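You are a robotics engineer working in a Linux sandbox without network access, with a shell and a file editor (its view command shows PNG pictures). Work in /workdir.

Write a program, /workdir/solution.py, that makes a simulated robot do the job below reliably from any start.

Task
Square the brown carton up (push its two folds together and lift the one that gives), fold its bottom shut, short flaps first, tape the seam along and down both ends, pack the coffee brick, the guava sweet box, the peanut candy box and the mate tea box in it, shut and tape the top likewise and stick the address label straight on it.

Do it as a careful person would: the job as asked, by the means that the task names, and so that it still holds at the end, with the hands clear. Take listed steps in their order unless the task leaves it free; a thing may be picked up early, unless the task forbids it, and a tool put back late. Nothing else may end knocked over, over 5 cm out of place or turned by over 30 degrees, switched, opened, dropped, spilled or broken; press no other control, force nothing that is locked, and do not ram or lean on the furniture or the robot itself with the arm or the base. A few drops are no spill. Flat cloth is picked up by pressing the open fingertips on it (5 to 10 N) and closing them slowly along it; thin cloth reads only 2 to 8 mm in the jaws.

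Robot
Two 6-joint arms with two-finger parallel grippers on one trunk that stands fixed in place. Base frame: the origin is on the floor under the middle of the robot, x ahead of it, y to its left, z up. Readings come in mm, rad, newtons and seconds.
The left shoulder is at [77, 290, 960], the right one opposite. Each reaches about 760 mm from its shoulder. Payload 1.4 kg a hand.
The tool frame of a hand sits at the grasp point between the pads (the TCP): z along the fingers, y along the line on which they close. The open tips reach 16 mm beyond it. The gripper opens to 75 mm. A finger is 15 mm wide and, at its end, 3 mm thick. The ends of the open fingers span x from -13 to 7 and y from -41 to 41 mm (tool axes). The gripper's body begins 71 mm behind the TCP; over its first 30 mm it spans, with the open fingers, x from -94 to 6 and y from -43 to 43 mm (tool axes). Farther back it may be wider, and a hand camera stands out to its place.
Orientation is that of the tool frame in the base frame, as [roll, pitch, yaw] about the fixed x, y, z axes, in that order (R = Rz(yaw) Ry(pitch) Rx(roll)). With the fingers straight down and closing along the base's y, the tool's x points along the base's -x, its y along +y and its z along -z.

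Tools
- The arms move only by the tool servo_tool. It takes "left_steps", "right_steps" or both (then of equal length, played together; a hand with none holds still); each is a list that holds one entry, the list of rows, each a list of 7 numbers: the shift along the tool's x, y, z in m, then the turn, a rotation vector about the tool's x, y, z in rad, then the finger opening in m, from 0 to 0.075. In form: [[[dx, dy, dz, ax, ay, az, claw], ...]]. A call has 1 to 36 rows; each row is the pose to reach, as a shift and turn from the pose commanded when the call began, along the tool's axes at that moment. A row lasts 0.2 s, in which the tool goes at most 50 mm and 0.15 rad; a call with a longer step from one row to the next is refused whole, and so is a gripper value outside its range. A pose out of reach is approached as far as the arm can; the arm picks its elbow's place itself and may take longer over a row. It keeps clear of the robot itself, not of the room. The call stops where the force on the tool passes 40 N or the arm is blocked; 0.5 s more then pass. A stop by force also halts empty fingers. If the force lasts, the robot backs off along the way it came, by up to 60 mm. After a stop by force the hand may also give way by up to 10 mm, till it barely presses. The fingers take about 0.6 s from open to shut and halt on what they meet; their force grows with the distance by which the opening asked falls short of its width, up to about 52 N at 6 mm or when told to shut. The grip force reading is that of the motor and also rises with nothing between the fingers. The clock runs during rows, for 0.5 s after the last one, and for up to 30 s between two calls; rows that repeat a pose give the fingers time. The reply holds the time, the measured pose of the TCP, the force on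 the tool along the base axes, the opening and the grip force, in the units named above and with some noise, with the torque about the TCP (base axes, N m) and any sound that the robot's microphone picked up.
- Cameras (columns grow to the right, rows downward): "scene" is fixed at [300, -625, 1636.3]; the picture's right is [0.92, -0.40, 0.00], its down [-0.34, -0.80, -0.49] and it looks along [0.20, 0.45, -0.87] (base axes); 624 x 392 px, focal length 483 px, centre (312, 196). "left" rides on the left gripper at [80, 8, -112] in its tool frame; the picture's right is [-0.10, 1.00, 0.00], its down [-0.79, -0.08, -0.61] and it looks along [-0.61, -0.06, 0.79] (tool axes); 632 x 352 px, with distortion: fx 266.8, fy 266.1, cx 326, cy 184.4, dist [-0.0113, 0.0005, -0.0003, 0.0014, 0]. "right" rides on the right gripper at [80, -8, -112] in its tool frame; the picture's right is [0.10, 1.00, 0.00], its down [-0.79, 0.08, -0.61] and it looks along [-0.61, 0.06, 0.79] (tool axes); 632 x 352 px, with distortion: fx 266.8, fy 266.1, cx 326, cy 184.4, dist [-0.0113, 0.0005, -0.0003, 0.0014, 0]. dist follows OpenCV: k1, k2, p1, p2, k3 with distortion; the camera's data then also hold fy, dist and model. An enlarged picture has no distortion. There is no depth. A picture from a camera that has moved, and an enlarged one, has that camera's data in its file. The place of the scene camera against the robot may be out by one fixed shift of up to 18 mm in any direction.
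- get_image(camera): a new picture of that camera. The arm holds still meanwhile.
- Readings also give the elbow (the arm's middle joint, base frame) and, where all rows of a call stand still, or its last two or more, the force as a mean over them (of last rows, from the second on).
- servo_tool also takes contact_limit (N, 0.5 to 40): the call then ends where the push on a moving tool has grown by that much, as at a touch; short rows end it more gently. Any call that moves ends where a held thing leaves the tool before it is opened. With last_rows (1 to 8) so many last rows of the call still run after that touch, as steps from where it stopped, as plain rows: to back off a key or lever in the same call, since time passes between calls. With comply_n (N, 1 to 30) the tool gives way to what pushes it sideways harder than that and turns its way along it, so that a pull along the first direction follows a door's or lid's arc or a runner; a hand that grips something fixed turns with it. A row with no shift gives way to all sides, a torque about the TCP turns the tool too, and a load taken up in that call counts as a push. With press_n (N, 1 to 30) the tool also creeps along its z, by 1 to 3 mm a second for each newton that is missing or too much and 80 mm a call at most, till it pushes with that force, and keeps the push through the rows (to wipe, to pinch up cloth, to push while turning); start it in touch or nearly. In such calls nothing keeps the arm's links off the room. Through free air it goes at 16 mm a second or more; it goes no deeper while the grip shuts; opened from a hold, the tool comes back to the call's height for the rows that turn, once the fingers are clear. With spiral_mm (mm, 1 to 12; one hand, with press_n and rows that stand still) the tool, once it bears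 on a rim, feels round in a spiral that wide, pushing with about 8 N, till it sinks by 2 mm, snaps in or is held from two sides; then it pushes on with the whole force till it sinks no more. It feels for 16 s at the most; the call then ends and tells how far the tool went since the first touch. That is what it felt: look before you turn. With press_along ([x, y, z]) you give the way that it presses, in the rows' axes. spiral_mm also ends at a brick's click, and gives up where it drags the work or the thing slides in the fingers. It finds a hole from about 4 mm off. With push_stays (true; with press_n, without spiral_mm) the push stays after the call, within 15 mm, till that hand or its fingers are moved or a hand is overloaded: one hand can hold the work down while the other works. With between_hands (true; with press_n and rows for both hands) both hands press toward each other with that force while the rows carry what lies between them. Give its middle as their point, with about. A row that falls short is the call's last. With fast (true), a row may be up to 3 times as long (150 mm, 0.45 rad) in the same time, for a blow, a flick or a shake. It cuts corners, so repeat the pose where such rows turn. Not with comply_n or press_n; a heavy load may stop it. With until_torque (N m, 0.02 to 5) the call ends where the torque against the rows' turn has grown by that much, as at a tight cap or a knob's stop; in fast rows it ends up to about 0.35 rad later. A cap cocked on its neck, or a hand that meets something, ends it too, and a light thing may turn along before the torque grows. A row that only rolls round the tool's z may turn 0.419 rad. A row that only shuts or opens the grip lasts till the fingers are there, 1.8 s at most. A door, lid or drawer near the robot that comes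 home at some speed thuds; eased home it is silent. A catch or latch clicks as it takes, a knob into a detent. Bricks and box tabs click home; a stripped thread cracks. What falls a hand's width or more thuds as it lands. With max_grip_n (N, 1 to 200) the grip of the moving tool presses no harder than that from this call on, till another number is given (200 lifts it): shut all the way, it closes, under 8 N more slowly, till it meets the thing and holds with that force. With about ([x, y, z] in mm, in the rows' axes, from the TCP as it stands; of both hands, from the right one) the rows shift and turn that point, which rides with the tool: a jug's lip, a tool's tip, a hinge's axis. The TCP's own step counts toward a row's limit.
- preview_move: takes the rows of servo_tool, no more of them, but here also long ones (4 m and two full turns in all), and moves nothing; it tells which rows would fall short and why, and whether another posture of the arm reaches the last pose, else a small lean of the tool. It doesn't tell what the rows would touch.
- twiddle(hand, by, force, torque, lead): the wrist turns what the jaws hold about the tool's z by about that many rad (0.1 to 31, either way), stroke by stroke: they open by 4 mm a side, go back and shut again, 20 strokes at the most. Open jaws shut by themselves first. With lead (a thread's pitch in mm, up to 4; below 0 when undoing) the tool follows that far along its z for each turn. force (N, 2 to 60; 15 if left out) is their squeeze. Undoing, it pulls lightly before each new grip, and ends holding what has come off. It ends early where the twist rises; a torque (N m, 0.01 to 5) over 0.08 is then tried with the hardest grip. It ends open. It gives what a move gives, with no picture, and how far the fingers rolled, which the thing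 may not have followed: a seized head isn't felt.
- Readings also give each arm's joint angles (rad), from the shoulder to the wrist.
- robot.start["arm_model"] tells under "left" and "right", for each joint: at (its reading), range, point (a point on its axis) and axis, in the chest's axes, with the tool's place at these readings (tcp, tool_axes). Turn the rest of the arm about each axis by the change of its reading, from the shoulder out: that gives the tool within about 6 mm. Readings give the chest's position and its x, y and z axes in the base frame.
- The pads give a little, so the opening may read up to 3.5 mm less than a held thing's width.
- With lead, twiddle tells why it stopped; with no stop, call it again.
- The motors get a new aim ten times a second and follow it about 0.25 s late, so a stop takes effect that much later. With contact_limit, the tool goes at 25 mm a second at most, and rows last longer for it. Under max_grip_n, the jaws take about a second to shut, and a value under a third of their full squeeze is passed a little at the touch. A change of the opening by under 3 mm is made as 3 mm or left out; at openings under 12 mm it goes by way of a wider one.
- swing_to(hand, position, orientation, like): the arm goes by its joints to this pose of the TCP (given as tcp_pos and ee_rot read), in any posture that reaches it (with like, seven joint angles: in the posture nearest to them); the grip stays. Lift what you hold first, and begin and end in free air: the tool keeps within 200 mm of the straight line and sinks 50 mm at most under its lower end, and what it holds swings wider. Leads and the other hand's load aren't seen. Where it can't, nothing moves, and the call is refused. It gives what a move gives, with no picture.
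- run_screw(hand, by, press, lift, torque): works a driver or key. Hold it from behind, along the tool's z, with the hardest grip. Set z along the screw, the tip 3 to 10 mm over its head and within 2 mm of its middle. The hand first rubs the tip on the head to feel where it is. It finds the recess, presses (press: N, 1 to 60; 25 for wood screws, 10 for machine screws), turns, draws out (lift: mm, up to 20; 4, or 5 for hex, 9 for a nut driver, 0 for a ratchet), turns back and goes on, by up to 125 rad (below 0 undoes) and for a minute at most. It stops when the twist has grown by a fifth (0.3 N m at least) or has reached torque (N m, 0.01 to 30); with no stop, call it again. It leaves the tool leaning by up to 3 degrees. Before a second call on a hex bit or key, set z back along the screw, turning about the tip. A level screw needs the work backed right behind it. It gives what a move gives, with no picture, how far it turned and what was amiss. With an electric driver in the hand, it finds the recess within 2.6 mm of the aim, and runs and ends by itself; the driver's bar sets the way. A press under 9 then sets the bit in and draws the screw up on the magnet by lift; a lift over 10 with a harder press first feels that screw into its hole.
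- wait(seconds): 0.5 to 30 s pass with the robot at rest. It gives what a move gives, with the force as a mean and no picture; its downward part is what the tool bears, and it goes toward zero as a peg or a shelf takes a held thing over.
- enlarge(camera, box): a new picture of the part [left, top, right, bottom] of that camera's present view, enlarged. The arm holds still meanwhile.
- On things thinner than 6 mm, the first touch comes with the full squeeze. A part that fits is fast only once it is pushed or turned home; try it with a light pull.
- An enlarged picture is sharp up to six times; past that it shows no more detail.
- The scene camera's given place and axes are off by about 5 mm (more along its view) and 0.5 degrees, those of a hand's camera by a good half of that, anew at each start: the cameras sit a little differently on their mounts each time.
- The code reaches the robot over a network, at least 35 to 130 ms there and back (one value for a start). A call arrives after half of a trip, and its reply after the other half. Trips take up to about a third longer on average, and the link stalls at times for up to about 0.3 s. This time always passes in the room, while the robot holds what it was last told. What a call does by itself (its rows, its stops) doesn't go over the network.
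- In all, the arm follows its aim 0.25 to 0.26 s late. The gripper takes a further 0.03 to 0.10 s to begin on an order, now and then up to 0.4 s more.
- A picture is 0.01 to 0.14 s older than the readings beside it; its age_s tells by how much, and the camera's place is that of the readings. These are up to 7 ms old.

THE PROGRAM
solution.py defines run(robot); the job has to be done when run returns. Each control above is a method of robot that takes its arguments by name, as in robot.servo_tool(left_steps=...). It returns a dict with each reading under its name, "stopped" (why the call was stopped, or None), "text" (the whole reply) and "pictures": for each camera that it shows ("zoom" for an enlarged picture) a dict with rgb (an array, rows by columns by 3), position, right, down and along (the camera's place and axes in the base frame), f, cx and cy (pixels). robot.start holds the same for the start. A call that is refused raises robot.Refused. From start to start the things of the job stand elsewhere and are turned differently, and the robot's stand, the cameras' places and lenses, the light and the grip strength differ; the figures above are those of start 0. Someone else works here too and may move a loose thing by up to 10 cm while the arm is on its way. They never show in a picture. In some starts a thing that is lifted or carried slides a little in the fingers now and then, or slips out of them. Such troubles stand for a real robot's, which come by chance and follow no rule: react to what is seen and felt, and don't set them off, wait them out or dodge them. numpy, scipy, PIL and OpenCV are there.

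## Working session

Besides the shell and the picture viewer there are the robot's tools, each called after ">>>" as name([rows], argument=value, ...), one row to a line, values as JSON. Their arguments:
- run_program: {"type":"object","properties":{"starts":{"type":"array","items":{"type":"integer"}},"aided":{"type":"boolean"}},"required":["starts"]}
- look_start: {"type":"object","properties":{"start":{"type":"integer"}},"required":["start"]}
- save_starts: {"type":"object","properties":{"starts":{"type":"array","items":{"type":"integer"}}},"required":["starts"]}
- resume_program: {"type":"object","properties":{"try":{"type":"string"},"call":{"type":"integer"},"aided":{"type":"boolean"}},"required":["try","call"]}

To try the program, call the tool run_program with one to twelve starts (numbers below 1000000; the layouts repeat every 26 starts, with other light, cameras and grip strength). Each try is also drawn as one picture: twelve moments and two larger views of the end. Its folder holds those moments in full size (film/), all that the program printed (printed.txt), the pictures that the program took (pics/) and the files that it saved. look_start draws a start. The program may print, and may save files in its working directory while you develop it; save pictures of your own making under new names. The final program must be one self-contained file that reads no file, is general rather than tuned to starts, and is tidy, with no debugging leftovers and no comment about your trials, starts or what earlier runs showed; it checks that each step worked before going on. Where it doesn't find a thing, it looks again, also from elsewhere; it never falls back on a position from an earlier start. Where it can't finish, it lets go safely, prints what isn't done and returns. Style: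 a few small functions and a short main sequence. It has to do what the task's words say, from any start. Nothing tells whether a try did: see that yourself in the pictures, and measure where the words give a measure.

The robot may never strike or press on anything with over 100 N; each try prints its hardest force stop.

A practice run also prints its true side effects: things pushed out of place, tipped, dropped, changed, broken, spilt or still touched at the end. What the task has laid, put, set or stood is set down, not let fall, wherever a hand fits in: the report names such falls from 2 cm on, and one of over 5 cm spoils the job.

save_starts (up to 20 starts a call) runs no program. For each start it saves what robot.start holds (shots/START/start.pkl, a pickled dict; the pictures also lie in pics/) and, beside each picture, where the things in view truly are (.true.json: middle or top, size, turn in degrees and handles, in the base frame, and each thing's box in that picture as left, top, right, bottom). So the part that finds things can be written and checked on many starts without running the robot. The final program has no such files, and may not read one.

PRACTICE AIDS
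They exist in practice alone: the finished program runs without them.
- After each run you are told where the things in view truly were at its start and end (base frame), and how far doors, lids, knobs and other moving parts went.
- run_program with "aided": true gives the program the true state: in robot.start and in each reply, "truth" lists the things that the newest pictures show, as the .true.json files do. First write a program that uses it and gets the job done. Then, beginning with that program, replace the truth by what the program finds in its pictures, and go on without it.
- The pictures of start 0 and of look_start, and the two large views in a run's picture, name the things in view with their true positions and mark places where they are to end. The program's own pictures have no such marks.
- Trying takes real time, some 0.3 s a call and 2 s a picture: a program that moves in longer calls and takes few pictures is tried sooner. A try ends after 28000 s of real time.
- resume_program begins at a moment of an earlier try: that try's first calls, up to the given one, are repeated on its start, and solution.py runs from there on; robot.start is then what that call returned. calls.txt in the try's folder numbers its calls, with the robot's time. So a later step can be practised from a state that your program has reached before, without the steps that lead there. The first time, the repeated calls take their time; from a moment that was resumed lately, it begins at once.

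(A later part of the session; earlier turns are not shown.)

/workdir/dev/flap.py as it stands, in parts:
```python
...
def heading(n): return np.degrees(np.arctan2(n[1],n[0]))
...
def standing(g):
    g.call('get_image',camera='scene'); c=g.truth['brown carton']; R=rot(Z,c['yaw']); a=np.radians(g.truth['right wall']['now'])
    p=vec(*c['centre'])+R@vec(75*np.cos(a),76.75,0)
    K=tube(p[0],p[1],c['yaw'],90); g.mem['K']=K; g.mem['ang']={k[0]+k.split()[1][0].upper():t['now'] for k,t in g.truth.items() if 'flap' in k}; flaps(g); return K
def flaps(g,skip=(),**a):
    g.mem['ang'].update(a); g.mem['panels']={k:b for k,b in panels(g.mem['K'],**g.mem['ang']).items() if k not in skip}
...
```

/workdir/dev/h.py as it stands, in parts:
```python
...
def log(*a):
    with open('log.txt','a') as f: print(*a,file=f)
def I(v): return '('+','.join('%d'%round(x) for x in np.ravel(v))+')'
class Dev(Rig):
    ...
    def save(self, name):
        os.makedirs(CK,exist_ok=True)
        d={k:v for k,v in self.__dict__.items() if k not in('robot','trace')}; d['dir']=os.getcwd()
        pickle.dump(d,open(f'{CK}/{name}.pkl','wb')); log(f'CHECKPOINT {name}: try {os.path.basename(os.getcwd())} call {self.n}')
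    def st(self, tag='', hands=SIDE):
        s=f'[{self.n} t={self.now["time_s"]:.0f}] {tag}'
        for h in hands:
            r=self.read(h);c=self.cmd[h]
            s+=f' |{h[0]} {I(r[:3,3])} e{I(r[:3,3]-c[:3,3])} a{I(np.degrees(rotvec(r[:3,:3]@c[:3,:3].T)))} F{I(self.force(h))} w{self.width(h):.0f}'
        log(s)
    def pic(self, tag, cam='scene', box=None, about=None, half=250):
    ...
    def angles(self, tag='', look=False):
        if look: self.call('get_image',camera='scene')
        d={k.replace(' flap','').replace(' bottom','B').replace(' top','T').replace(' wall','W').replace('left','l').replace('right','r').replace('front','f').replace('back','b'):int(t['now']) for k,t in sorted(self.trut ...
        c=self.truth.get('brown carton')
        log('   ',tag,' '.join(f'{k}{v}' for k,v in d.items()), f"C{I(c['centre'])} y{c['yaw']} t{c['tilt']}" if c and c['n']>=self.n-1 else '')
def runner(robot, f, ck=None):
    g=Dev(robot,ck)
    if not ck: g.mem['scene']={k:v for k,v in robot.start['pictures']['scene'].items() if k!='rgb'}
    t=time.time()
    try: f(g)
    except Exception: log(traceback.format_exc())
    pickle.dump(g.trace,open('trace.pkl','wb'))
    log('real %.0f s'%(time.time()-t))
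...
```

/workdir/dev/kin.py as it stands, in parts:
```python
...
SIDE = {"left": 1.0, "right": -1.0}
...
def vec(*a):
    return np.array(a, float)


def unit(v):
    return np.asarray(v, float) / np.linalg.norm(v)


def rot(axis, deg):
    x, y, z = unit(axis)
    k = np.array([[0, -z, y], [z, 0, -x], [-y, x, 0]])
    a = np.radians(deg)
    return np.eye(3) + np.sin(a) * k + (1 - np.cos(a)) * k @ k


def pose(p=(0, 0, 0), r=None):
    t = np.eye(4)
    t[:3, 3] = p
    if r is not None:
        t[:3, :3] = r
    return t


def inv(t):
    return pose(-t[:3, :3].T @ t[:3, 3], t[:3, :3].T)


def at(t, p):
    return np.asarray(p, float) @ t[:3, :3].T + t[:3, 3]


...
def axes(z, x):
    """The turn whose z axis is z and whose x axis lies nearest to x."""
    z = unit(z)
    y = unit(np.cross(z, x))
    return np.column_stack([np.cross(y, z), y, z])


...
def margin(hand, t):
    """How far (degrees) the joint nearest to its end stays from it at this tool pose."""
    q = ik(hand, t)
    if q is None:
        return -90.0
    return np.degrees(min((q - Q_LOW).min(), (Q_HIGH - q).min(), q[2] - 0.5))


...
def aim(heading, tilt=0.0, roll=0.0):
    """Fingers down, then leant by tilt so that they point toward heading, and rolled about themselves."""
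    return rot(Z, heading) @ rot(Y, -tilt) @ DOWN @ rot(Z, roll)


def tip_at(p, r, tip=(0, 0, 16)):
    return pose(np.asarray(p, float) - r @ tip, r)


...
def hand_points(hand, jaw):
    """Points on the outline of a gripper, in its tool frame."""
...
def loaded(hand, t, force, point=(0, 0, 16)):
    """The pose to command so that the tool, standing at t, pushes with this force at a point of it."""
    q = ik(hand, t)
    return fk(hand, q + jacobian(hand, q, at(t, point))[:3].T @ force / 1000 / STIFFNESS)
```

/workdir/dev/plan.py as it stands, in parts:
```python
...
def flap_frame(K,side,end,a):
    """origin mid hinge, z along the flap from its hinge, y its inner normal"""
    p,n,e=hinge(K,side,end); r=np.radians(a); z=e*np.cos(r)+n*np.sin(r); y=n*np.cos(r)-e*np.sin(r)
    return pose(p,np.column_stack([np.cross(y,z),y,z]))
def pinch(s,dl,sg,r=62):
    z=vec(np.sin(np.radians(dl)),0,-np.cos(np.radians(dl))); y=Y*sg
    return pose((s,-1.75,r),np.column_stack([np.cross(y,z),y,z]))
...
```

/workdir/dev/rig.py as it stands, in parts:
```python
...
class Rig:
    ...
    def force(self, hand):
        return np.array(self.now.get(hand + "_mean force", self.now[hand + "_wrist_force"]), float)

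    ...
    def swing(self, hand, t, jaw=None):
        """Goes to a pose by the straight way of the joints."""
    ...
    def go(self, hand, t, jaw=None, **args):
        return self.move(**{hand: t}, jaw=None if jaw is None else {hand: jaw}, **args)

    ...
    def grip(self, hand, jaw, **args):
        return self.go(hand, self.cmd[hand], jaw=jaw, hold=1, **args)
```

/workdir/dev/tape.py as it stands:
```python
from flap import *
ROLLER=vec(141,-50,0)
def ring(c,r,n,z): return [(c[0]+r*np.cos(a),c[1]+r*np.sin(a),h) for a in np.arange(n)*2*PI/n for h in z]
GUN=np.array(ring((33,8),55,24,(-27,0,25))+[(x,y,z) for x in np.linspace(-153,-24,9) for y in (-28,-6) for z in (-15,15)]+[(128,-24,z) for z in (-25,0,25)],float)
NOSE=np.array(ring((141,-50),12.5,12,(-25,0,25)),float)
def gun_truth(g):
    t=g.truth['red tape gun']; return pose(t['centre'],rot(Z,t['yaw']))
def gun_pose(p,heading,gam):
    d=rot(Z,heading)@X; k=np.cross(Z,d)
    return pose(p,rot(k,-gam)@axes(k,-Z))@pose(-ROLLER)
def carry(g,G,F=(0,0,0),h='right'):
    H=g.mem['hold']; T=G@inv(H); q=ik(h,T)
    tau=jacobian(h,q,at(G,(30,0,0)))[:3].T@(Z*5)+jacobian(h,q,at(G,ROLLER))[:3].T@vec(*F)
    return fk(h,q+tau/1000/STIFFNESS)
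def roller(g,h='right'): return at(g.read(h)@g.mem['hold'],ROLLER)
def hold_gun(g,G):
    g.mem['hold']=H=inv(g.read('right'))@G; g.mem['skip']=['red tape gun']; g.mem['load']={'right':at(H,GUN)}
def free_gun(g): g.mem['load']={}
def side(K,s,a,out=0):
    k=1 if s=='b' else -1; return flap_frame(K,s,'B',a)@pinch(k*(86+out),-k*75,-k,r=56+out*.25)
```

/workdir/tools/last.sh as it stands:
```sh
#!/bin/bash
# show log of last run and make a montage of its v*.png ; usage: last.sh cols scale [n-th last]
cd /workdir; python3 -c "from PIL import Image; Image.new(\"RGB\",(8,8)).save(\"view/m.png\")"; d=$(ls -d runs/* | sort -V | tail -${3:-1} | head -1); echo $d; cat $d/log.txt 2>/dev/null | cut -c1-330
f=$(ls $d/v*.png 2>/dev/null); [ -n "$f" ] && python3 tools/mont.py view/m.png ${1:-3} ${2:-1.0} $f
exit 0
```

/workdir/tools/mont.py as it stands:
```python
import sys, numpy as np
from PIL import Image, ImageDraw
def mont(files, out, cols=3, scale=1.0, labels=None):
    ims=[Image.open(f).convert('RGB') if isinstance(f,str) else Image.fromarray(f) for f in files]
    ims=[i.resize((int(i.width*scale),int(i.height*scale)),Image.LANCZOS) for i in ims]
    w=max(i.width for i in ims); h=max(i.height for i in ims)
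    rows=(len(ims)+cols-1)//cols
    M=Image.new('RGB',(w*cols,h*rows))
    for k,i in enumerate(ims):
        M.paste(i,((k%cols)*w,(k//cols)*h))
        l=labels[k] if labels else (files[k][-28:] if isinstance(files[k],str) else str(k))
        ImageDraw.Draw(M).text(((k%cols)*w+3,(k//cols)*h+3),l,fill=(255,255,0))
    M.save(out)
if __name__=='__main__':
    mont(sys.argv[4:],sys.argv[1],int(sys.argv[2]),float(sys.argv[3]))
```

View /workdir/view/m.png

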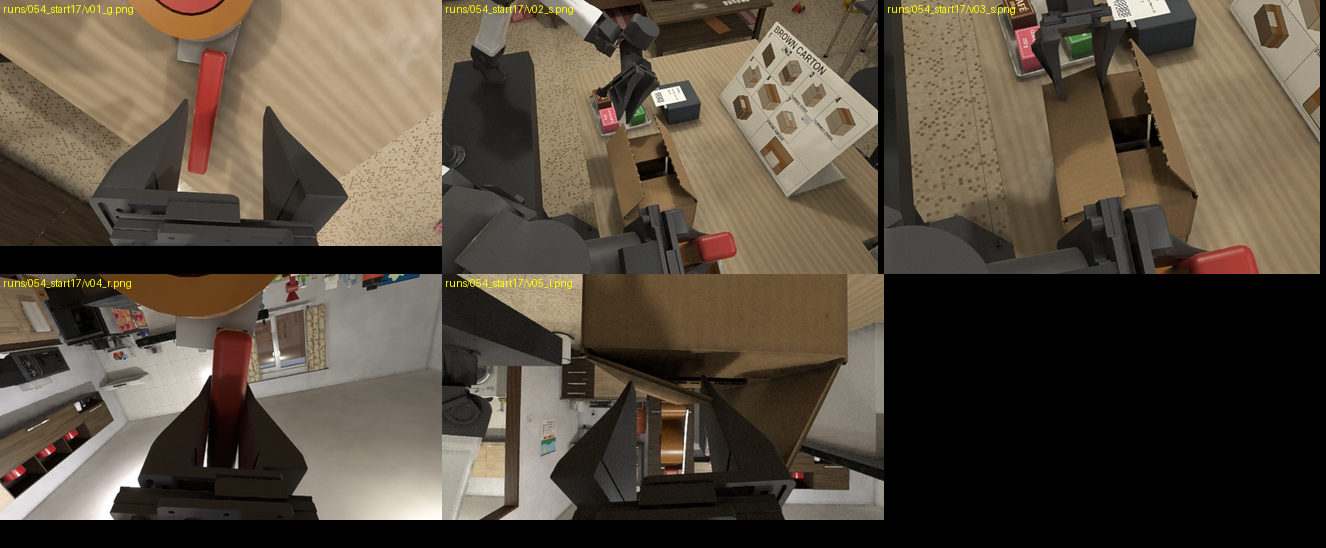

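```bash
cd /workdir
cat >> dev/tape.py <<'E'
def side(K,s,a,out=0):
    k=1 if s=='b' else -1; return flap_frame(K,s,'B',a)@pinch(k*(86+out),-k*75,-k,r=56+out*.25)
E
cat > solution.py <<'E'
import sys; sys.path.insert(0,'/workdir/dev')
from tape import *
def main(g):
    g.go('left',pose(Z*60+Y*40)@g.cmd['left'],speed=60)
    K=standing(g); y=heading(K[:3,0])
    g.swing('left',side(K,'b',27,45),jaw=36); flaps(g,skip=['bB']); g.go('left',side(K,'b',27),speed=60); g.grip('left',0)
    g.go('left',[side(K,'b',a) for a in range(40,101,10)],spin=30); g.st(100,['left']); g.angles(look=True)
    g.go('left',[side(K,'b',a) for a in (85,70,60,50,42)],spin=35); g.grip('left',25); g.go('left',side(K,'b',42,45)); g.angles('free',look=True)
    K=standing(g); y=heading(K[:3,0]); top=at(K,(0,-54,0))
    R=aim(y,50,0); p=at(K,(-62,-54,0)); flaps(g,skip=['fB','bB'])
    g.swing('left',tip_at(p+Z*90,R),jaw=75); g.go('left',tip_at(p+Z*40,R),speed=40); g.angles(look=True)
    g.go('left',tip_at(p+Z*15,R),speed=30,jaw=50); g.go('left',loaded('left',tip_at(p+Z*2,R),-Z*12),speed=30); g.st('held',['left']); g.angles(look=True); g.pic('s',about=top,half=170); g.pic('l','left')
    g.save('t1')
import h
def run(robot): runner(robot,main,'t0')
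E
python3 tools/dry.py 17 t0
```

```text
!! near 216 left lB -1 lW -1
!! near 221 left lB -2 lW -2 fB -1
!! near 223 left lB -2 lW -2 fB -1
Traceback (most recent call last):
  File "/workdir/dev/h.py", line 97, in runner
    try: f(g)
         ~^^^
  File "/workdir/solution.py", line 11, in main
    g.swing('left',tip_at(p+Z*90,R),jaw=75); g.go('left',tip_at(p+Z*40,R),speed=40); g.angles(look=True)
    ~~~~~~~^^^^^^^^^^^^^^^^^^^^^^^^^^^^^^^^
  File "/workdir/dev/rig.py", line 35, in swing
    way = [fk(hand, a + s * (b - a)) for s in np.linspace(0, 1, 41)]
                             ~~^~~
TypeError: unsupported operand type(s) for -: 'NoneType' and 'float'

real 1 s

dry ok, sim time 15
```

```bash
cd /workdir && sed -i "s/R=aim(y,50,0)/R=aim(y,60,0)/; s/tip_at(p+Z\*90,R)/tip_at(p+Z*78,R)/" solution.py && python3 tools/dry.py 17 t0
```

```text
!! near 216 left lB -1 lW -1
!! near 221 left lB -2 lW -2 fB -1
!! near 223 left lB -2 lW -2 fB -1
!! near 232 left lB -2 lW -1
dry ok, sim time 23
```

>>> resume_program(try="054_start17", call=215, aided=true)

```text
start 17: the program ran to its end; ended at 269 s after 20 calls; force stops 0; side effects: wj carton back bottom is still touched; wj carton front bottom is still touched; wj gun is still touched; picture: runs/055_start17/film.png
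truly, at the start (base frame, mm): brown carton middle [487.0, -77.0, 742.0], turned -91.0 degrees; coffee brick middle [372.0, 210.0, 764.0], turned -85.0 degrees; brown carton inside top [442.0, -76.0, 818.0], turned -91.0 degrees; guava sweet box middle [378.0, 110.0, 761.0], turned -90.0 degrees; peanut candy box middle [458.0, 214.0, 763.0], turned -88.0 degrees; mate tea box middle [464.0, 115.0, 764.0], turned -84.0 degrees; address label middle [576.0, 105.0, 815.0], turned -91.0 degrees; pantry tray middle [418.0, 162.0, 746.0], turned -87.0 degrees; brown carton left bottom flap middle [403.0, -50.0, 748.0], turned to 0.0 degrees (shut 90.0, open 0.0); brown carton front bottom flap middle [398.0, -75.0, 742.0], turned to 0.0 degrees (shut 90.0, open 0.0); label feeder middle [609.0, 105.0, 777.0], turned -91.0 degrees; brown carton left wall middle [487.0, -52.0, 748.0], turned to 2.0 degrees (shut 90.0, open 0.0); brown carton back bottom flap middle [395.0, -225.0, 751.0], turned to 0.0 degrees (shut 90.0, open 0.0); brown carton right bottom flap middle [398.0, -250.0, 744.0], turned to -0.0 degrees (shut 90.0, open 0.0); brown carton left top flap middle [572.0, -54.0, 748.0], turned to 0.0 degrees (shut 90.0, open 0.0); brown carton back wall middle [484.0, -227.0, 751.0], turned to 178.0 degrees (shut 90.0, open 0.0)
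truly, at the end (base frame, mm): brown carton middle [372.0, -207.0, 866.0], turned -93.0 degrees; coffee brick middle [372.0, 210.0, 764.0], turned -85.0 degrees; brown carton inside top [448.0, -210.0, 911.0], turned -93.0 degrees; guava sweet box middle [378.0, 110.0, 761.0], turned -90.0 degrees; peanut candy box middle [458.0, 214.0, 763.0], turned -88.0 degrees; mate tea box middle [464.0, 115.0, 764.0], turned -84.0 degrees; address label middle [576.0, 105.0, 815.0], turned -91.0 degrees; brown carton left bottom flap middle [451.0, -147.0, 913.0], turned to 90.0 degrees (shut 90.0, open 0.0); brown carton left wall middle [453.0, -109.0, 866.0], turned to 89.9 degrees (shut 90.0, open 0.0); brown carton front bottom flap middle [410.0, -208.0, 919.0], turned to 87.5 degrees (shut 90.0, open 0.0); brown carton back bottom flap middle [487.0, -212.0, 917.0], turned to 90.3 degrees (shut 90.0, open 0.0); red tape gun middle [415.0, -482.0, 1069.0], turned 88.0 degrees; brown carton back wall middle [525.0, -214.0, 866.0], turned to 90.1 degrees (shut 90.0, open 0.0); brown carton right bottom flap middle [445.0, -274.0, 913.0], turned to 90.0 degrees (shut 90.0, open 0.0); brown carton left top flap middle [453.0, -109.0, 781.0], turned to -0.0 degrees (shut 90.0, open 0.0); brown carton right wall middle [444.0, -312.0, 866.0], turned to 89.9 degrees (shut 90.0, open 0.0)
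truly, parts that move: brown carton left bottom flap turns from 90 (shut) to 0 (open) degrees: 0 at the start, 0 to 95.5 on the way, 90 at the end; brown carton front bottom flap turns from 90 (shut) to 0 (open) degrees: 0 at the start, 0 to 87.5 on the way, 87.5 at the end; brown carton left wall turns from 90 (shut) to 0 (open) degrees: 2 at the start, 2 to 89.9 on the way, 89.9 at the end; brown carton back bottom flap turns from 90 (shut) to 0 (open) degrees: 0 at the start, 0 to 90.3 on the way, 90.3 at the end; brown carton right bottom flap turns from 90 (shut) to 0 (open) degrees: -0 at the start, -0 to 90 on the way, 90 at the end; brown carton left top flap turns from 90 (shut) to 0 (open) degrees: 0 at the start, 0 to 0 on the way, -0 at the end; brown carton back wall turns from 90 (shut) to 0 (open) degrees: 178 at the start, 90.1 to 178 on the way, 90.1 at the end; brown carton right wall turns from 90 (shut) to 0 (open) degrees: 88.8 at the start, 88.8 to 89.9 on the way, 89.9 at the end
```

```bash
cd /workdir && tools/last.sh 3 0.8
```

```text
runs/055_start17
[221 t=255] 100 |l (470,-115,938) e(-1,1,29) a(-5,2,-1) F(-4,7,16) w3
     bB83 bT1 bW90 fB37 lB95 lT0 lW89 rB89 rW89 C(378,-204,875) y-95.0 t80
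    free bB40 bT0 bW90 fB37 lB86 lT0 lW89 rB85 rW89 C(371,-207,866) y-93.0 t90
     bB51 bW90 fB43 lB87 lT0 lW89 rB87 rW89 C(371,-207,866) y-93.0 t90
[232 t=269] held |l (453,-137,931) e(11,-21,34) a(-8,-5,-3) F(0,1,12) w50
     bB90 bW90 fB87 lB90 lT0 lW89 rB90 rW89 C(372,-207,866) y-93.0 t90
CHECKPOINT t1: try 055_start17 call 235
real 51 s
```

View /workdir/view/m.png

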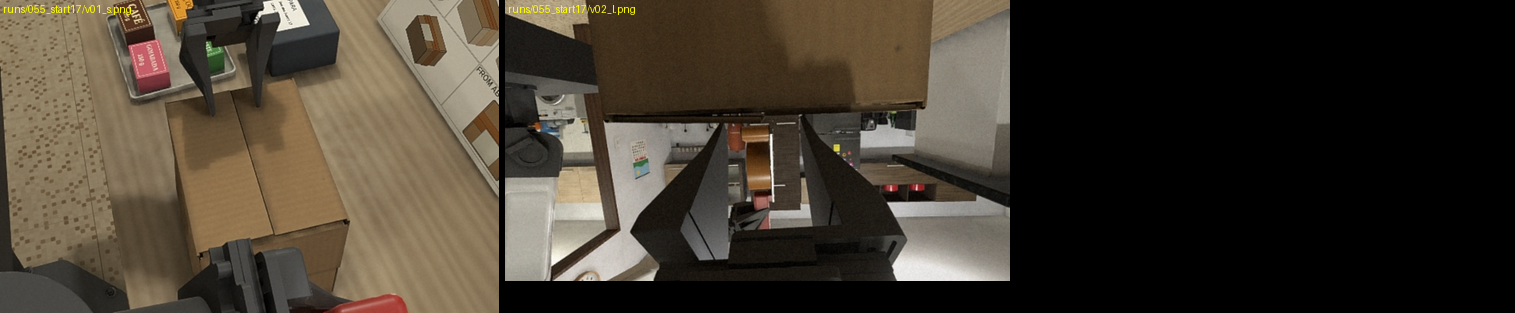

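```bash
cd /workdir
cat > solution.py <<'E'
import sys; sys.path.insert(0,'/workdir/dev')
from tape import *
def main(g):
    K=standing(g); y=heading(K[:3,0]); top=at(K,(0,-54,0)); d=-K[:3,0]; flaps(g,skip=['fB','bB'])
    off=np.zeros(3)
    def T(s,z,gam,F=(0,0,0)): return pose(off)@carry(g,gun_pose(top+d*s+Z*z,y+180,gam),F)
    def tell(tag,pic=True):
        g.st(tag,['right']); log('    roller',at(inv(pose(top,rot(Z,y+180))),roller(g)))
        if pic: g.pic(tag,about=top,half=150); g.angles(); log('   ',[k for k in g.truth if 'tape' in k])
    g.go('right',T(-150,-50,15),speed=80)
    for i in range(2):
        off+=top-d*150-Z*50-roller(g); g.go('right',T(-150,-50,15),speed=30)
    log(off); tell('air',False); g.mem['off']=off
    g.go('right',T(-116,-50,15,d*4),speed=30); tell('touch')
    g.go('right',T(-116,-5,15,d*4),speed=30); tell('up')
    g.go('right',[T(-103.5-12.5*np.cos(a),12.5*np.sin(a),15,d*4*np.cos(a)-Z*6*np.sin(a)) for a in np.radians([0,30,60,90])],speed=30); tell('over',False)
    g.go('right',T(-20,12.5,15,-Z*6),speed=40); tell('mid'); g.pic('l','left'); g.save('t2')
import h
def run(robot): runner(robot,main,'t1')
E
python3 tools/dry.py 17 t1
```

```text
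!! near 240 right load-rW 0
!! near 242 right load-rB 4 load-rW 0
!! near 245 right load-rB -0 load-rW 5
dry ok, sim time 13
```

>>> resume_program(try="055_start17", call=235, aided=true)

```text
start 17: the program ran to its end; ended at 283 s after 12 calls; force stops 0; side effects: wj carton back bottom is still touched; wj gun is still touched; picture: runs/056_start17/film.png
truly, at the start (base frame, mm): brown carton middle [487.0, -77.0, 742.0], turned -91.0 degrees; coffee brick middle [372.0, 210.0, 764.0], turned -85.0 degrees; brown carton inside top [442.0, -76.0, 818.0], turned -91.0 degrees; guava sweet box middle [378.0, 110.0, 761.0], turned -90.0 degrees; peanut candy box middle [458.0, 214.0, 763.0], turned -88.0 degrees; mate tea box middle [464.0, 115.0, 764.0], turned -84.0 degrees; address label middle [576.0, 105.0, 815.0], turned -91.0 degrees; pantry tray middle [418.0, 162.0, 746.0], turned -87.0 degrees; brown carton left bottom flap middle [403.0, -50.0, 748.0], turned to 0.0 degrees (shut 90.0, open 0.0); brown carton front bottom flap middle [398.0, -75.0, 742.0], turned to 0.0 degrees (shut 90.0, open 0.0); label feeder middle [609.0, 105.0, 777.0], turned -91.0 degrees; brown carton left wall middle [487.0, -52.0, 748.0], turned to 2.0 degrees (shut 90.0, open 0.0); brown carton back bottom flap middle [395.0, -225.0, 751.0], turned to 0.0 degrees (shut 90.0, open 0.0); brown carton right bottom flap middle [398.0, -250.0, 744.0], turned to -0.0 degrees (shut 90.0, open 0.0); brown carton left top flap middle [572.0, -54.0, 748.0], turned to 0.0 degrees (shut 90.0, open 0.0); brown carton back wall middle [484.0, -227.0, 751.0], turned to 178.0 degrees (shut 90.0, open 0.0)
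truly, at the end (base frame, mm): brown carton middle [371.0, -200.0, 866.0], turned -94.0 degrees; coffee brick middle [372.0, 210.0, 764.0], turned -85.0 degrees; guava sweet box middle [378.0, 110.0, 761.0], turned -90.0 degrees; peanut candy box middle [458.0, 214.0, 763.0], turned -88.0 degrees; mate tea box middle [464.0, 115.0, 764.0], turned -84.0 degrees; address label middle [576.0, 105.0, 815.0], turned -91.0 degrees; brown carton left bottom flap middle [451.0, -144.0, 913.0], turned to 90.0 degrees (shut 90.0, open 0.0); brown carton left wall middle [455.0, -106.0, 866.0], turned to 88.7 degrees (shut 90.0, open 0.0); brown carton front bottom flap middle [409.0, -203.0, 917.0], turned to 89.7 degrees (shut 90.0, open 0.0); brown carton back bottom flap middle [486.0, -211.0, 917.0], turned to 90.3 degrees (shut 90.0, open 0.0); red tape gun middle [437.0, -314.0, 1048.0], turned 93.0 degrees; brown carton back wall middle [524.0, -214.0, 866.0], turned to 91.3 degrees (shut 90.0, open 0.0); brown carton right bottom flap middle [443.0, -271.0, 913.0], turned to 90.0 degrees (shut 90.0, open 0.0); brown carton right wall middle [440.0, -309.0, 866.0], turned to 88.7 degrees (shut 90.0, open 0.0); brown carton back top flap middle [523.0, -214.0, 778.0], turned to 1.6 degrees (shut 90.0, open 0.0); brown carton front top flap middle [368.0, -200.0, 778.0], turned to -4.6 degrees (shut 90.0, open 0.0)
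truly, parts that move: brown carton left bottom flap turns from 90 (shut) to 0 (open) degrees: 0 at the start, 0 to 95.5 on the way, 90 at the end; brown carton front bottom flap turns from 90 (shut) to 0 (open) degrees: 0 at the start, 0 to 89.7 on the way, 89.7 at the end; brown carton left wall turns from 90 (shut) to 0 (open) degrees: 2 at the start, 2 to 89.9 on the way, 88.7 at the end; brown carton back bottom flap turns from 90 (shut) to 0 (open) degrees: 0 at the start, 0 to 90.3 on the way, 90.3 at the end; brown carton right bottom flap turns from 90 (shut) to 0 (open) degrees: -0 at the start, -0 to 90 on the way, 90 at the end; brown carton left top flap turns from 90 (shut) to 0 (open) degrees: 0 at the start, 0 to 0 on the way, -0 at the end; brown carton back wall turns from 90 (shut) to 0 (open) degrees: 178 at the start, 90.1 to 178 on the way, 91.3 at the end; brown carton right wall turns from 90 (shut) to 0 (open) degrees: 89.3 at the start, 88.7 to 89.9 on the way, 88.7 at the end
```

```bash
cd /workdir && tools/last.sh 2 1.0
```

```text
runs/056_start17
[ 3.6 -0.4  0.5]
[239 t=273] air |r (440,-448,1057) e(-5,1,-16) a(1,3,0) F(2,0,-3) w22
    roller [-152.    -2.2  -49.6]
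  # 240 heard: rip
[240 t=275] touch |r (444,-417,1062) e(-1,-19,-7) a(-7,1,-3) F(1,-7,-4) w22
    roller [-124.4   -8.7  -46.2]
     bB90 bW90 fB88 fT-3 lB90 lT0 lW89 rB90 rW89 C(372,-200,870) y-93.0 t90
    ['red tape gun']
  # 242 heard: rip, rip
[242 t=278] up |r (444,-414,1107) e(0,-16,-8) a(-6,1,-3) F(0,-2,-4) w22
    roller [-116.    -9.8    0.9]
     bB90 bW91 fB88 fT-3 lB90 lT0 lW88 rB90 rW88 C(370,-200,866) y-94.0 t90
    ['red tape gun']
[244 t=279] over |r (439,-398,1107) e(-3,7,-11) a(4,2,1) F(0,0,-4) w22
    roller [-98.7   9.6   1.5]
  # 245 heard: rip
[245 t=282] mid |r (445,-320,1110) e(-1,2,-5) a(1,1,1) F(0,0,-2) w22
    roller [-29.5   6.4   0.6]
     bB90 bT1 bW91 fB89 fT-4 lB90 lW88 rB90 rW88 C(371,-200,866) y-94.0 t90
    ['red tape gun']
CHECKPOINT t2: try 056_start17 call 247
real 28 s
```

View /workdir/view/m.png

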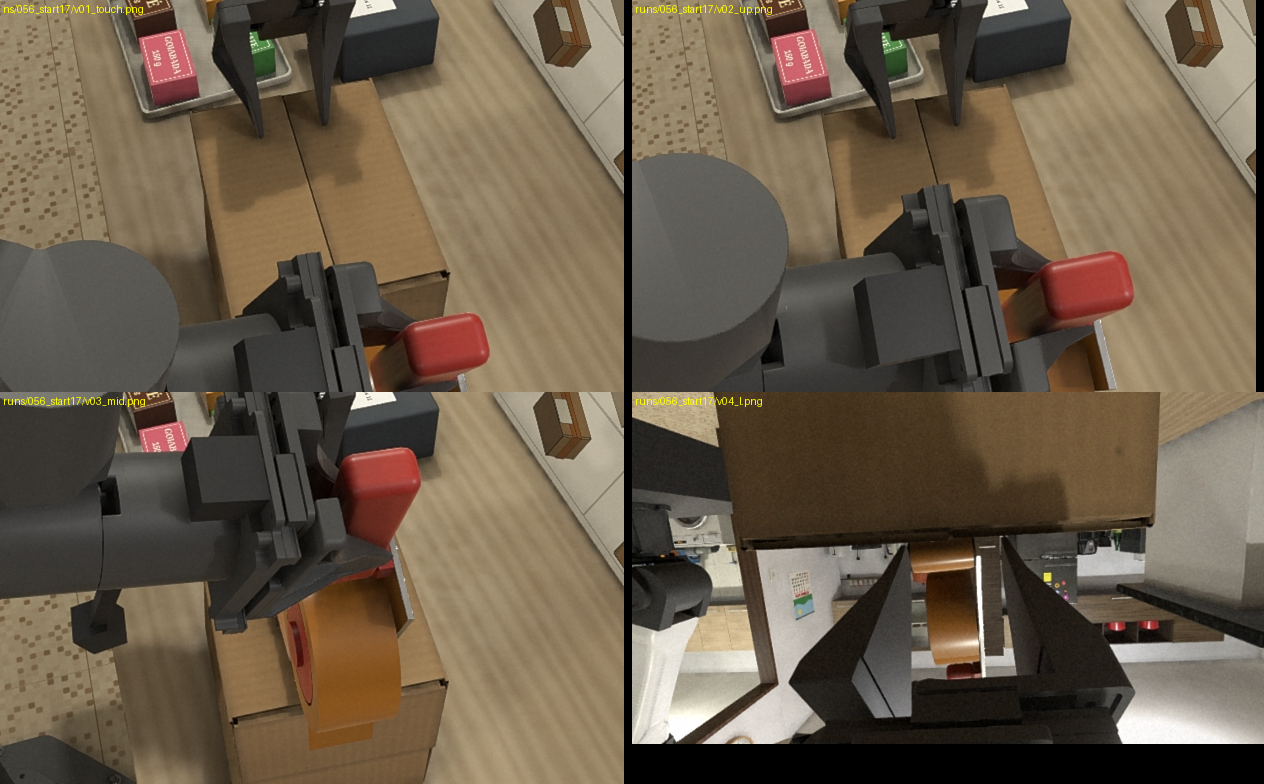

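```bash
cd /workdir
cat > solution.py <<'E'
import sys; sys.path.insert(0,'/workdir/dev')
from tape import *
def main(g):
    K=standing(g); y=heading(K[:3,0]); top=at(K,(0,-54,0)); d=-K[:3,0]; flaps(g,skip=['fB','bB'])
    off=g.mem['off']
    def T(s,z,gam,F=(0,0,0)): return pose(off)@carry(g,gun_pose(top+d*s+Z*z,y+180,gam),F)
    def tell(tag,pic=True):
        g.st(tag,['right']); log('    roller',at(inv(pose(top,rot(Z,y+180))),roller(g)))
        if pic: g.pic(tag,'left',box=[200,110,450,260])
        g.angles(look=True)
    g.go('right',T(30,12.5,15,-Z*6),speed=40)
    g.go('left',pose(Z*60+Y*40)@g.cmd['left'],speed=60); g.angles('let go',look=True)
    R=aim(-75,25); g.swing('left',pose(vec(440,400,960)-R@vec(80,8,-112),R))
    g.go('right',T(85,12.5,-30,-Z*6),speed=40,spin=25); tell('end')
    g.go('right',[T(103.5+12.5*np.sin(a),12.5*np.cos(a)-8*np.sin(a),-30-20*np.sin(a),-Z*5*np.cos(a)) for a in np.radians([0,30,60,90])],speed=30,spin=20); tell('over')
    g.go('right',T(114,-35,-55),speed=30); tell('down',False)
    g.go('right',T(112,-62,-55),speed=30); tell('down'); g.save('t3')
    g.go('right',T(118,-62,-30),speed=30,spin=20); tell('tilt')
    g.go('right',T(150,-62,-30),speed=30,spin=20); tell('away'); g.pic('s',about=top,half=170)
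import h
def run(robot): runner(robot,main,'t2')
E
python3 tools/dry.py 17 t2
```

```text
!! near 250 left lB -1 lW -2
!! near 261 right load-lB -0 load-lW 4
!! near 264 right load-lW 5
!! near 267 right load-lW 0
dry ok, sim time 26
```

>>> resume_program(try="056_start17", call=247, aided=true)

```text
start 17: the program ran to its end; ended at 313 s after 23 calls; force stops 0; side effects: wj gun is still touched; picture: runs/057_start17/film.png
truly, at the start (base frame, mm): brown carton middle [487.0, -77.0, 742.0], turned -91.0 degrees; coffee brick middle [372.0, 210.0, 764.0], turned -85.0 degrees; brown carton inside top [442.0, -76.0, 818.0], turned -91.0 degrees; guava sweet box middle [378.0, 110.0, 761.0], turned -90.0 degrees; peanut candy box middle [458.0, 214.0, 763.0], turned -88.0 degrees; mate tea box middle [464.0, 115.0, 764.0], turned -84.0 degrees; address label middle [576.0, 105.0, 815.0], turned -91.0 degrees; pantry tray middle [418.0, 162.0, 746.0], turned -87.0 degrees; brown carton left bottom flap middle [403.0, -50.0, 748.0], turned to 0.0 degrees (shut 90.0, open 0.0); brown carton front bottom flap middle [398.0, -75.0, 742.0], turned to 0.0 degrees (shut 90.0, open 0.0); label feeder middle [609.0, 105.0, 777.0], turned -91.0 degrees; brown carton left wall middle [487.0, -52.0, 748.0], turned to 2.0 degrees (shut 90.0, open 0.0); brown carton back bottom flap middle [395.0, -225.0, 751.0], turned to 0.0 degrees (shut 90.0, open 0.0); brown carton right bottom flap middle [398.0, -250.0, 744.0], turned to -0.0 degrees (shut 90.0, open 0.0); brown carton left top flap middle [572.0, -54.0, 748.0], turned to 0.0 degrees (shut 90.0, open 0.0); brown carton back wall middle [484.0, -227.0, 751.0], turned to 178.0 degrees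 (shut 90.0, open 0.0)
truly, at the end (base frame, mm): brown carton middle [368.0, -207.0, 866.0], turned -93.0 degrees; coffee brick middle [372.0, 210.0, 764.0], turned -85.0 degrees; brown carton inside top [444.0, -211.0, 911.0], turned -93.0 degrees; guava sweet box middle [378.0, 110.0, 761.0], turned -90.0 degrees; peanut candy box middle [458.0, 214.0, 763.0], turned -88.0 degrees; mate tea box middle [464.0, 115.0, 764.0], turned -84.0 degrees; address label middle [576.0, 105.0, 815.0], turned -91.0 degrees; red tape gun middle [459.0, -27.0, 999.0], turned -92.0 degrees; pantry tray middle [418.0, 162.0, 746.0], turned -87.0 degrees; brown carton left bottom flap middle [447.0, -149.0, 913.0], turned to 90.0 degrees (shut 90.0, open 0.0); brown carton left wall middle [450.0, -111.0, 866.0], turned to 88.7 degrees (shut 90.0, open 0.0); label feeder middle [609.0, 105.0, 777.0], turned -91.0 degrees; brown carton front bottom flap middle [406.0, -209.0, 917.0], turned to 90.0 degrees (shut 90.0, open 0.0); brown carton back bottom flap middle [483.0, -217.0, 917.0], turned to 90.3 degrees (shut 90.0, open 0.0); brown carton left top flap middle [450.0, -111.0, 782.0], turned to -0.0 degrees (shut 90.0, open 0.0); brown carton back wall middle [521.0, -219.0, 866.0], turned to 91.3 degrees (shut 90.0, open 0.0)
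truly, parts that move: brown carton left bottom flap turns from 90 (shut) to 0 (open) degrees: 0 at the start, 0 to 90 on the way, 90 at the end; brown carton front bottom flap turns from 90 (shut) to 0 (open) degrees: 0 at the start, 0 to 90 on the way, 90 at the end; brown carton left wall turns from 90 (shut) to 0 (open) degrees: 2 at the start, 2 to 89.9 on the way, 88.7 at the end; brown carton back bottom flap turns from 90 (shut) to 0 (open) degrees: 0 at the start, 0 to 90.3 on the way, 90.3 at the end; brown carton right bottom flap turns from 90 (shut) to 0 (open) degrees: -0 at the start, -0 to 90 on the way, 90 at the end; brown carton left top flap turns from 90 (shut) to 0 (open) degrees: 0 at the start, 0 to 0 on the way, -0 at the end; brown carton back wall turns from 90 (shut) to 0 (open) degrees: 178 at the start, 90.1 to 178 on the way, 91.3 at the end; brown carton right wall turns from 90 (shut) to 0 (open) degrees: 89.9 at the start, 88.7 to 89.9 on the way, 88.7 at the end
```

```bash
cd /workdir && tools/last.sh 3 0.75
```

```text
runs/057_start17
  # 249 heard: snap
  # 250 heard: rip
    let go bB90 bW91 fB89 fT-4 lB90 lW88 rB90 rT0 rW88 C(371,-200,866) y-94.0 t90
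  # 253 heard: rip, rip
[253 t=296] end |r (466,-47,1130) e(3,4,5) a(3,-1,0) F(0,-3,1) w22
    roller [103.6 -11.   12.5]
     bB90 bW91 fB90 lB90 lW88 rB90 C(368,-196,870) y-94.0 t90
[256 t=301] over |r (468,39,1072) e(1,6,-7) a(3,1,2) F(1,-1,-3) w22
    roller [114.4  -3.6  -4.5]
     bB90 bW91 fB90 lB90 lT0 lW88 C(369,-195,866) y-93.0 t90
[259 t=304] down |r (469,51,1034) e(2,6,-6) a(3,0,2) F(0,-3,-3) w22
    roller [113.   -4.3 -30.7]
     bB90 bW91 fB90 lB90 lT0 lW88 C(369,-195,866) y-93.0 t90
[261 t=306] down |r (470,48,1008) e(2,5,-6) a(3,0,1) F(0,0,-3) w22
    roller [109.6  -3.7 -56.4]
     bB90 bW91 fB90 lB90 lT0 lW88 C(369,-195,866) y-93.0 t90
CHECKPOINT t3: try 057_start17 call 263
[264 t=310] tilt |r (465,-21,1054) e(0,3,-7) a(0,1,0) F(2,2,-4) w22
    roller [112.7  -5.2 -57.1]
     bB90 bW91 fB90 lB90 lT0 lW88 C(368,-207,866) y-93.0 t90
  # 267 heard: snap
[267 t=312] away |r (467,12,1055) e(0,5,-7) a(1,1,2) F(-1,-2,-4) w22
    roller [148.7  -4.9 -57.7]
     bB90 bW91 fB90 lB90 lT0 lW88 C(368,-207,866) y-93.0 t90
real 61 s
```

View /workdir/view/m.png

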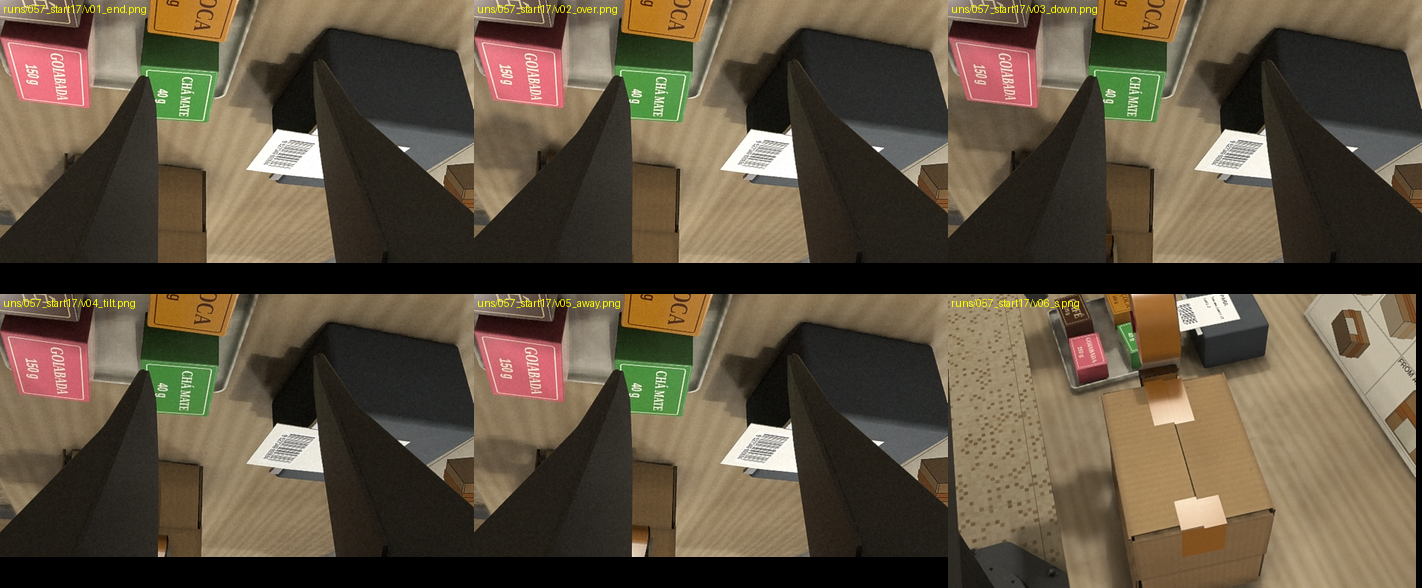

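View /workdir/runs/057_start17/film.png

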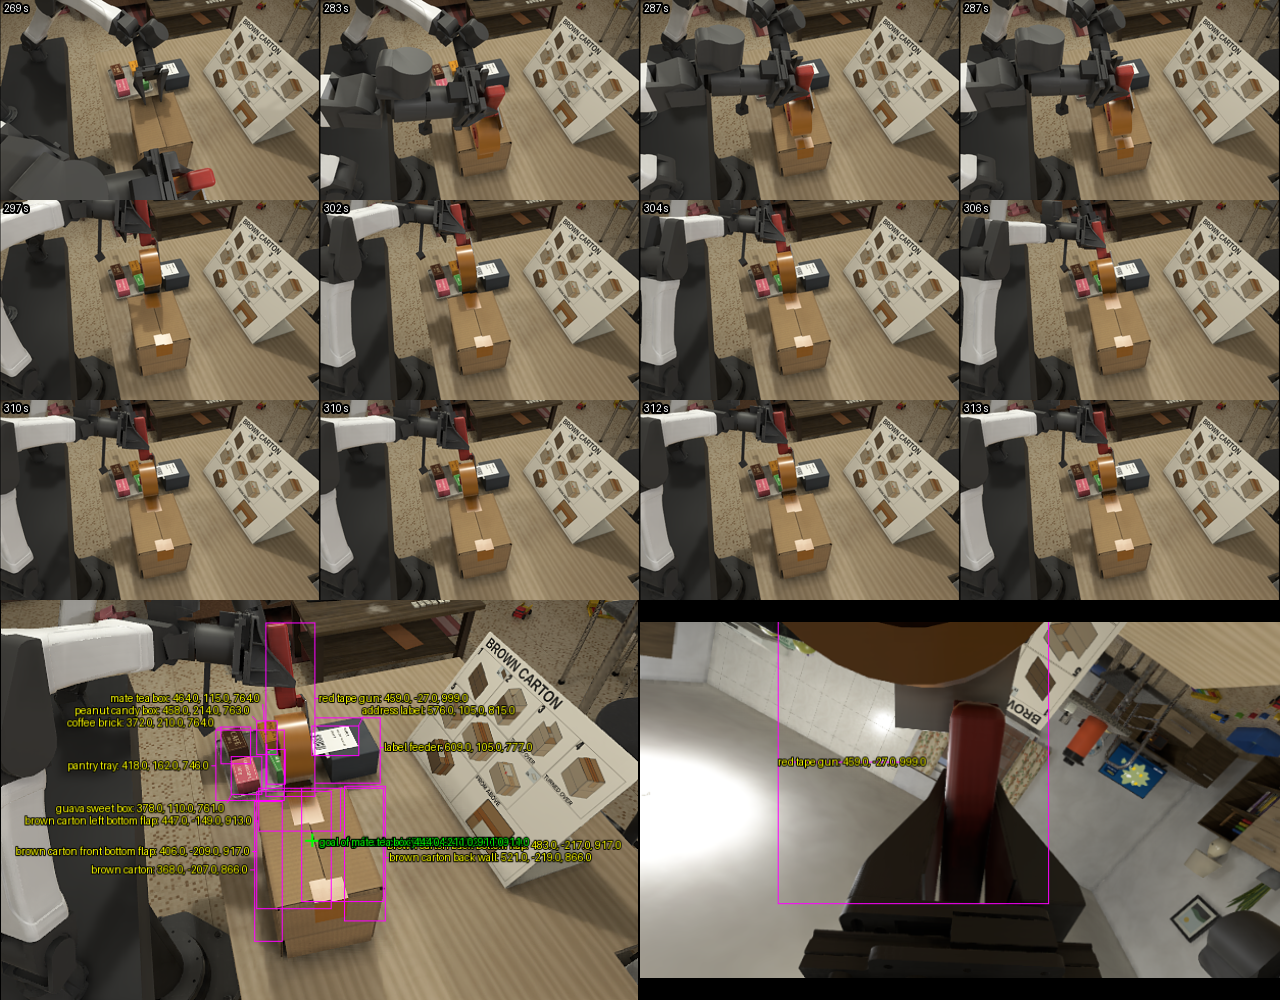

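```bash
cd /workdir && tail -32 runs/057_start17/calls.txt | cut -c1-200; ls runs/057_start17/film
```

```text
239 272.7 s servo_tool
240 275.2 s servo_tool
241 275.3 s enlarge
242 277.7 s servo_tool
243 277.9 s enlarge
244 279.4 s servo_tool
245 282.3 s servo_tool
246 282.5 s enlarge
247 282.8 s get_image
248 282.9 s get_image
249 285.0 s servo_tool
250 287.1 s servo_tool
251 287.2 s get_image
252 290.1 s servo_tool
253 296.4 s servo_tool
254 296.6 s enlarge
255 296.8 s get_image
256 301.4 s servo_tool
257 301.5 s enlarge
258 301.8 s get_image
259 304.0 s servo_tool
260 304.2 s get_image
261 305.8 s servo_tool
262 305.9 s enlarge
263 306.2 s get_image
264 309.7 s servo_tool
265 309.8 s enlarge
266 310.0 s get_image
267 311.9 s servo_tool
268 312.1 s enlarge
269 312.3 s get_image
270 312.4 s enlarge
00_269s.png
01_283s.png
02_287s.png
03_287s.png
04_297s.png
05_302s.png
06_304s.png
07_306s.png
08_310s.png
09_310s.png
10_312s.png
11_313s.png
```

```bash
cd /workdir && cat >> dev/tape.py <<'E'
def look_from(hand,cam,target,up=Z):
    """tool pose that puts the hand camera at cam, looking at target (picture's down ~ up)"""
    s=SIDE[hand]; al=unit(vec(-0.61,-0.06*s,0.79)); dn=vec(-0.79,-0.08*s,-0.61)
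    R=axes(vec(*target)-cam,up)@axes(al,dn).T
    return pose(vec(*cam)-R@vec(80,8*s,-112),R)
def look_best(hand,target,cams):
    best=None
    for c in cams:
        d=unit(vec(*target)-c)
        for a in range(0,360,30):
            T=look_from(hand,vec(*c),target,rot(d,a)@Z); m=margin(hand,T)-0.02*min(a,360-a)
            low=at(T,hand_points(hand,75))[:,2].min()
            if low>830 and (best is None or m>best[0]): best=(m,T)
    return best[1]
E
cat > solution.py <<'E'
import sys; sys.path.insert(0,'/workdir/dev')
from tape import *
def main(g):
    K=standing(g); y=heading(K[:3,0]); top=at(K,(0,-54,0)); d=-K[:3,0]; flaps(g,skip=['fB','bB'])
    off=g.mem['off']
    def T(s,z,gam,F=(0,0,0)): return pose(off)@carry(g,gun_pose(top+d*s+Z*z,y+180,gam),F)
    def tell(tag):
        log(tag,'    roller',at(inv(pose(top,rot(Z,y+180))),roller(g)),I(g.force('right')))
    for s in (122,132,142,152,162,180):
        g.go('right',T(s,-62,-55),speed=30); tell(s)
    g.go('right',[T(170,60,-30),T(-100,70,0),T(-200,70,0)]); g.angles(look=True)
    g.swing('left',look_best('left',top+d*100-Z*30,[top+d*260+Z*60]) ); g.pic('l','left'); g.pic('s',about=top,half=150)
import h
def run(robot): runner(robot,main,'t3')
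E
python3 tools/dry.py 17 t3
```

```text
!! near 265 right load-lW -0
!! near 266 right load-lW 6
!! hands 270 7
dry ok, sim time 15
```

```bash
cd /workdir && sed -i "s/(122,132,142,152,162,180)/(122,132,142,152,162)/; s/T(170,60,-30)/T(150,60,-30)/" solution.py && python3 tools/dry.py 17 t3
```

```text
!! near 265 right load-lW -0
!! near 266 right load-lW 6
dry ok, sim time 13
```

>>> resume_program(try="057_start17", call=263, aided=true)

```text
start 17: the program ran to its end; ended at 321 s after 11 calls; force stops 0; side effects: wj gun is still touched; picture: runs/058_start17/film.png
truly, at the start (base frame, mm): brown carton middle [487.0, -77.0, 742.0], turned -91.0 degrees; coffee brick middle [372.0, 210.0, 764.0], turned -85.0 degrees; brown carton inside top [442.0, -76.0, 818.0], turned -91.0 degrees; guava sweet box middle [378.0, 110.0, 761.0], turned -90.0 degrees; peanut candy box middle [458.0, 214.0, 763.0], turned -88.0 degrees; mate tea box middle [464.0, 115.0, 764.0], turned -84.0 degrees; address label middle [576.0, 105.0, 815.0], turned -91.0 degrees; pantry tray middle [418.0, 162.0, 746.0], turned -87.0 degrees; brown carton left bottom flap middle [403.0, -50.0, 748.0], turned to 0.0 degrees (shut 90.0, open 0.0); brown carton front bottom flap middle [398.0, -75.0, 742.0], turned to 0.0 degrees (shut 90.0, open 0.0); label feeder middle [609.0, 105.0, 777.0], turned -91.0 degrees; brown carton left wall middle [487.0, -52.0, 748.0], turned to 2.0 degrees (shut 90.0, open 0.0); brown carton back bottom flap middle [395.0, -225.0, 751.0], turned to 0.0 degrees (shut 90.0, open 0.0); brown carton right bottom flap middle [398.0, -250.0, 744.0], turned to -0.0 degrees (shut 90.0, open 0.0); brown carton left top flap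 middle [572.0, -54.0, 748.0], turned to 0.0 degrees (shut 90.0, open 0.0); brown carton back wall middle [484.0, -227.0, 751.0], turned to 178.0 degrees (shut 90.0, open 0.0)
truly, at the end (base frame, mm): brown carton middle [369.0, -195.0, 866.0], turned -93.0 degrees; coffee brick middle [372.0, 210.0, 764.0], turned -85.0 degrees; brown carton inside top [446.0, -200.0, 911.0], turned -93.0 degrees; guava sweet box middle [378.0, 110.0, 761.0], turned -90.0 degrees; mate tea box middle [464.0, 115.0, 764.0], turned -84.0 degrees; address label middle [576.0, 105.0, 815.0], turned -91.0 degrees; brown carton left wall middle [452.0, -100.0, 866.0], turned to 88.7 degrees (shut 90.0, open 0.0); brown carton left bottom flap middle [449.0, -138.0, 913.0], turned to 90.0 degrees (shut 90.0, open 0.0); red tape gun middle [431.0, -448.0, 1132.0], turned 79.0 degrees; brown carton left top flap middle [452.0, -100.0, 782.0], turned to -0.0 degrees (shut 90.0, open 0.0); brown carton front bottom flap middle [407.0, -197.0, 917.0], turned to 90.0 degrees (shut 90.0, open 0.0); brown carton back bottom flap middle [484.0, -205.0, 917.0], turned to 90.3 degrees (shut 90.0, open 0.0); brown carton back wall middle [522.0, -208.0, 866.0], turned to 91.3 degrees (shut 90.0, open 0.0); brown carton front top flap middle [367.0, -195.0, 778.0], turned to -3.2 degrees (shut 90.0, open 0.0); brown carton back top flap middle [522.0, -208.0, 778.0], turned to 0.2 degrees (shut 90.0, open 0.0); brown carton right wall middle [440.0, -303.0, 866.0], turned to 88.7 degrees (shut 90.0, open 0.0)
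truly, parts that move: brown carton left bottom flap turns from 90 (shut) to 0 (open) degrees: 0 at the start, 0 to 90 on the way, 90 at the end; brown carton front bottom flap turns from 90 (shut) to 0 (open) degrees: 0 at the start, 0 to 90 on the way, 90 at the end; brown carton left wall turns from 90 (shut) to 0 (open) degrees: 2 at the start, 2 to 88.7 on the way, 88.7 at the end; brown carton back bottom flap turns from 90 (shut) to 0 (open) degrees: 0 at the start, 0 to 90.3 on the way, 90.3 at the end; brown carton right bottom flap turns from 90 (shut) to 0 (open) degrees: -0 at the start, -0 to 90 on the way, 90 at the end; brown carton left top flap turns from 90 (shut) to 0 (open) degrees: 0 at the start, 0 to 0 on the way, -0 at the end; brown carton back wall turns from 90 (shut) to 0 (open) degrees: 178 at the start, 91.3 to 178 on the way, 91.3 at the end; brown carton right wall turns from 90 (shut) to 0 (open) degrees: 88.7 at the start, 88.7 to 88.7 on the way, 88.7 at the end
```

```bash
cd /workdir && tools/last.sh 2 1.0
```

```text
runs/058_start17
122     roller [120.9  -4.9 -56.3] (-1,-4,-4)
132     roller [131.1  -5.8 -56.4] (-2,-3,-4)
142     roller [140.7  -4.3 -56.9] (-1,-2,-4)
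  # 268 heard: snap
152     roller [151.   -6.3 -57.5] (-2,-4,-5)
162     roller [160.1  -6.1 -55.2] (-2,-4,-5)
     bB90 bW91 fB90 lB90 lW88 rB90 rT0 rW88 C(369,-195,866) y-93.0 t90
real 26 s
```

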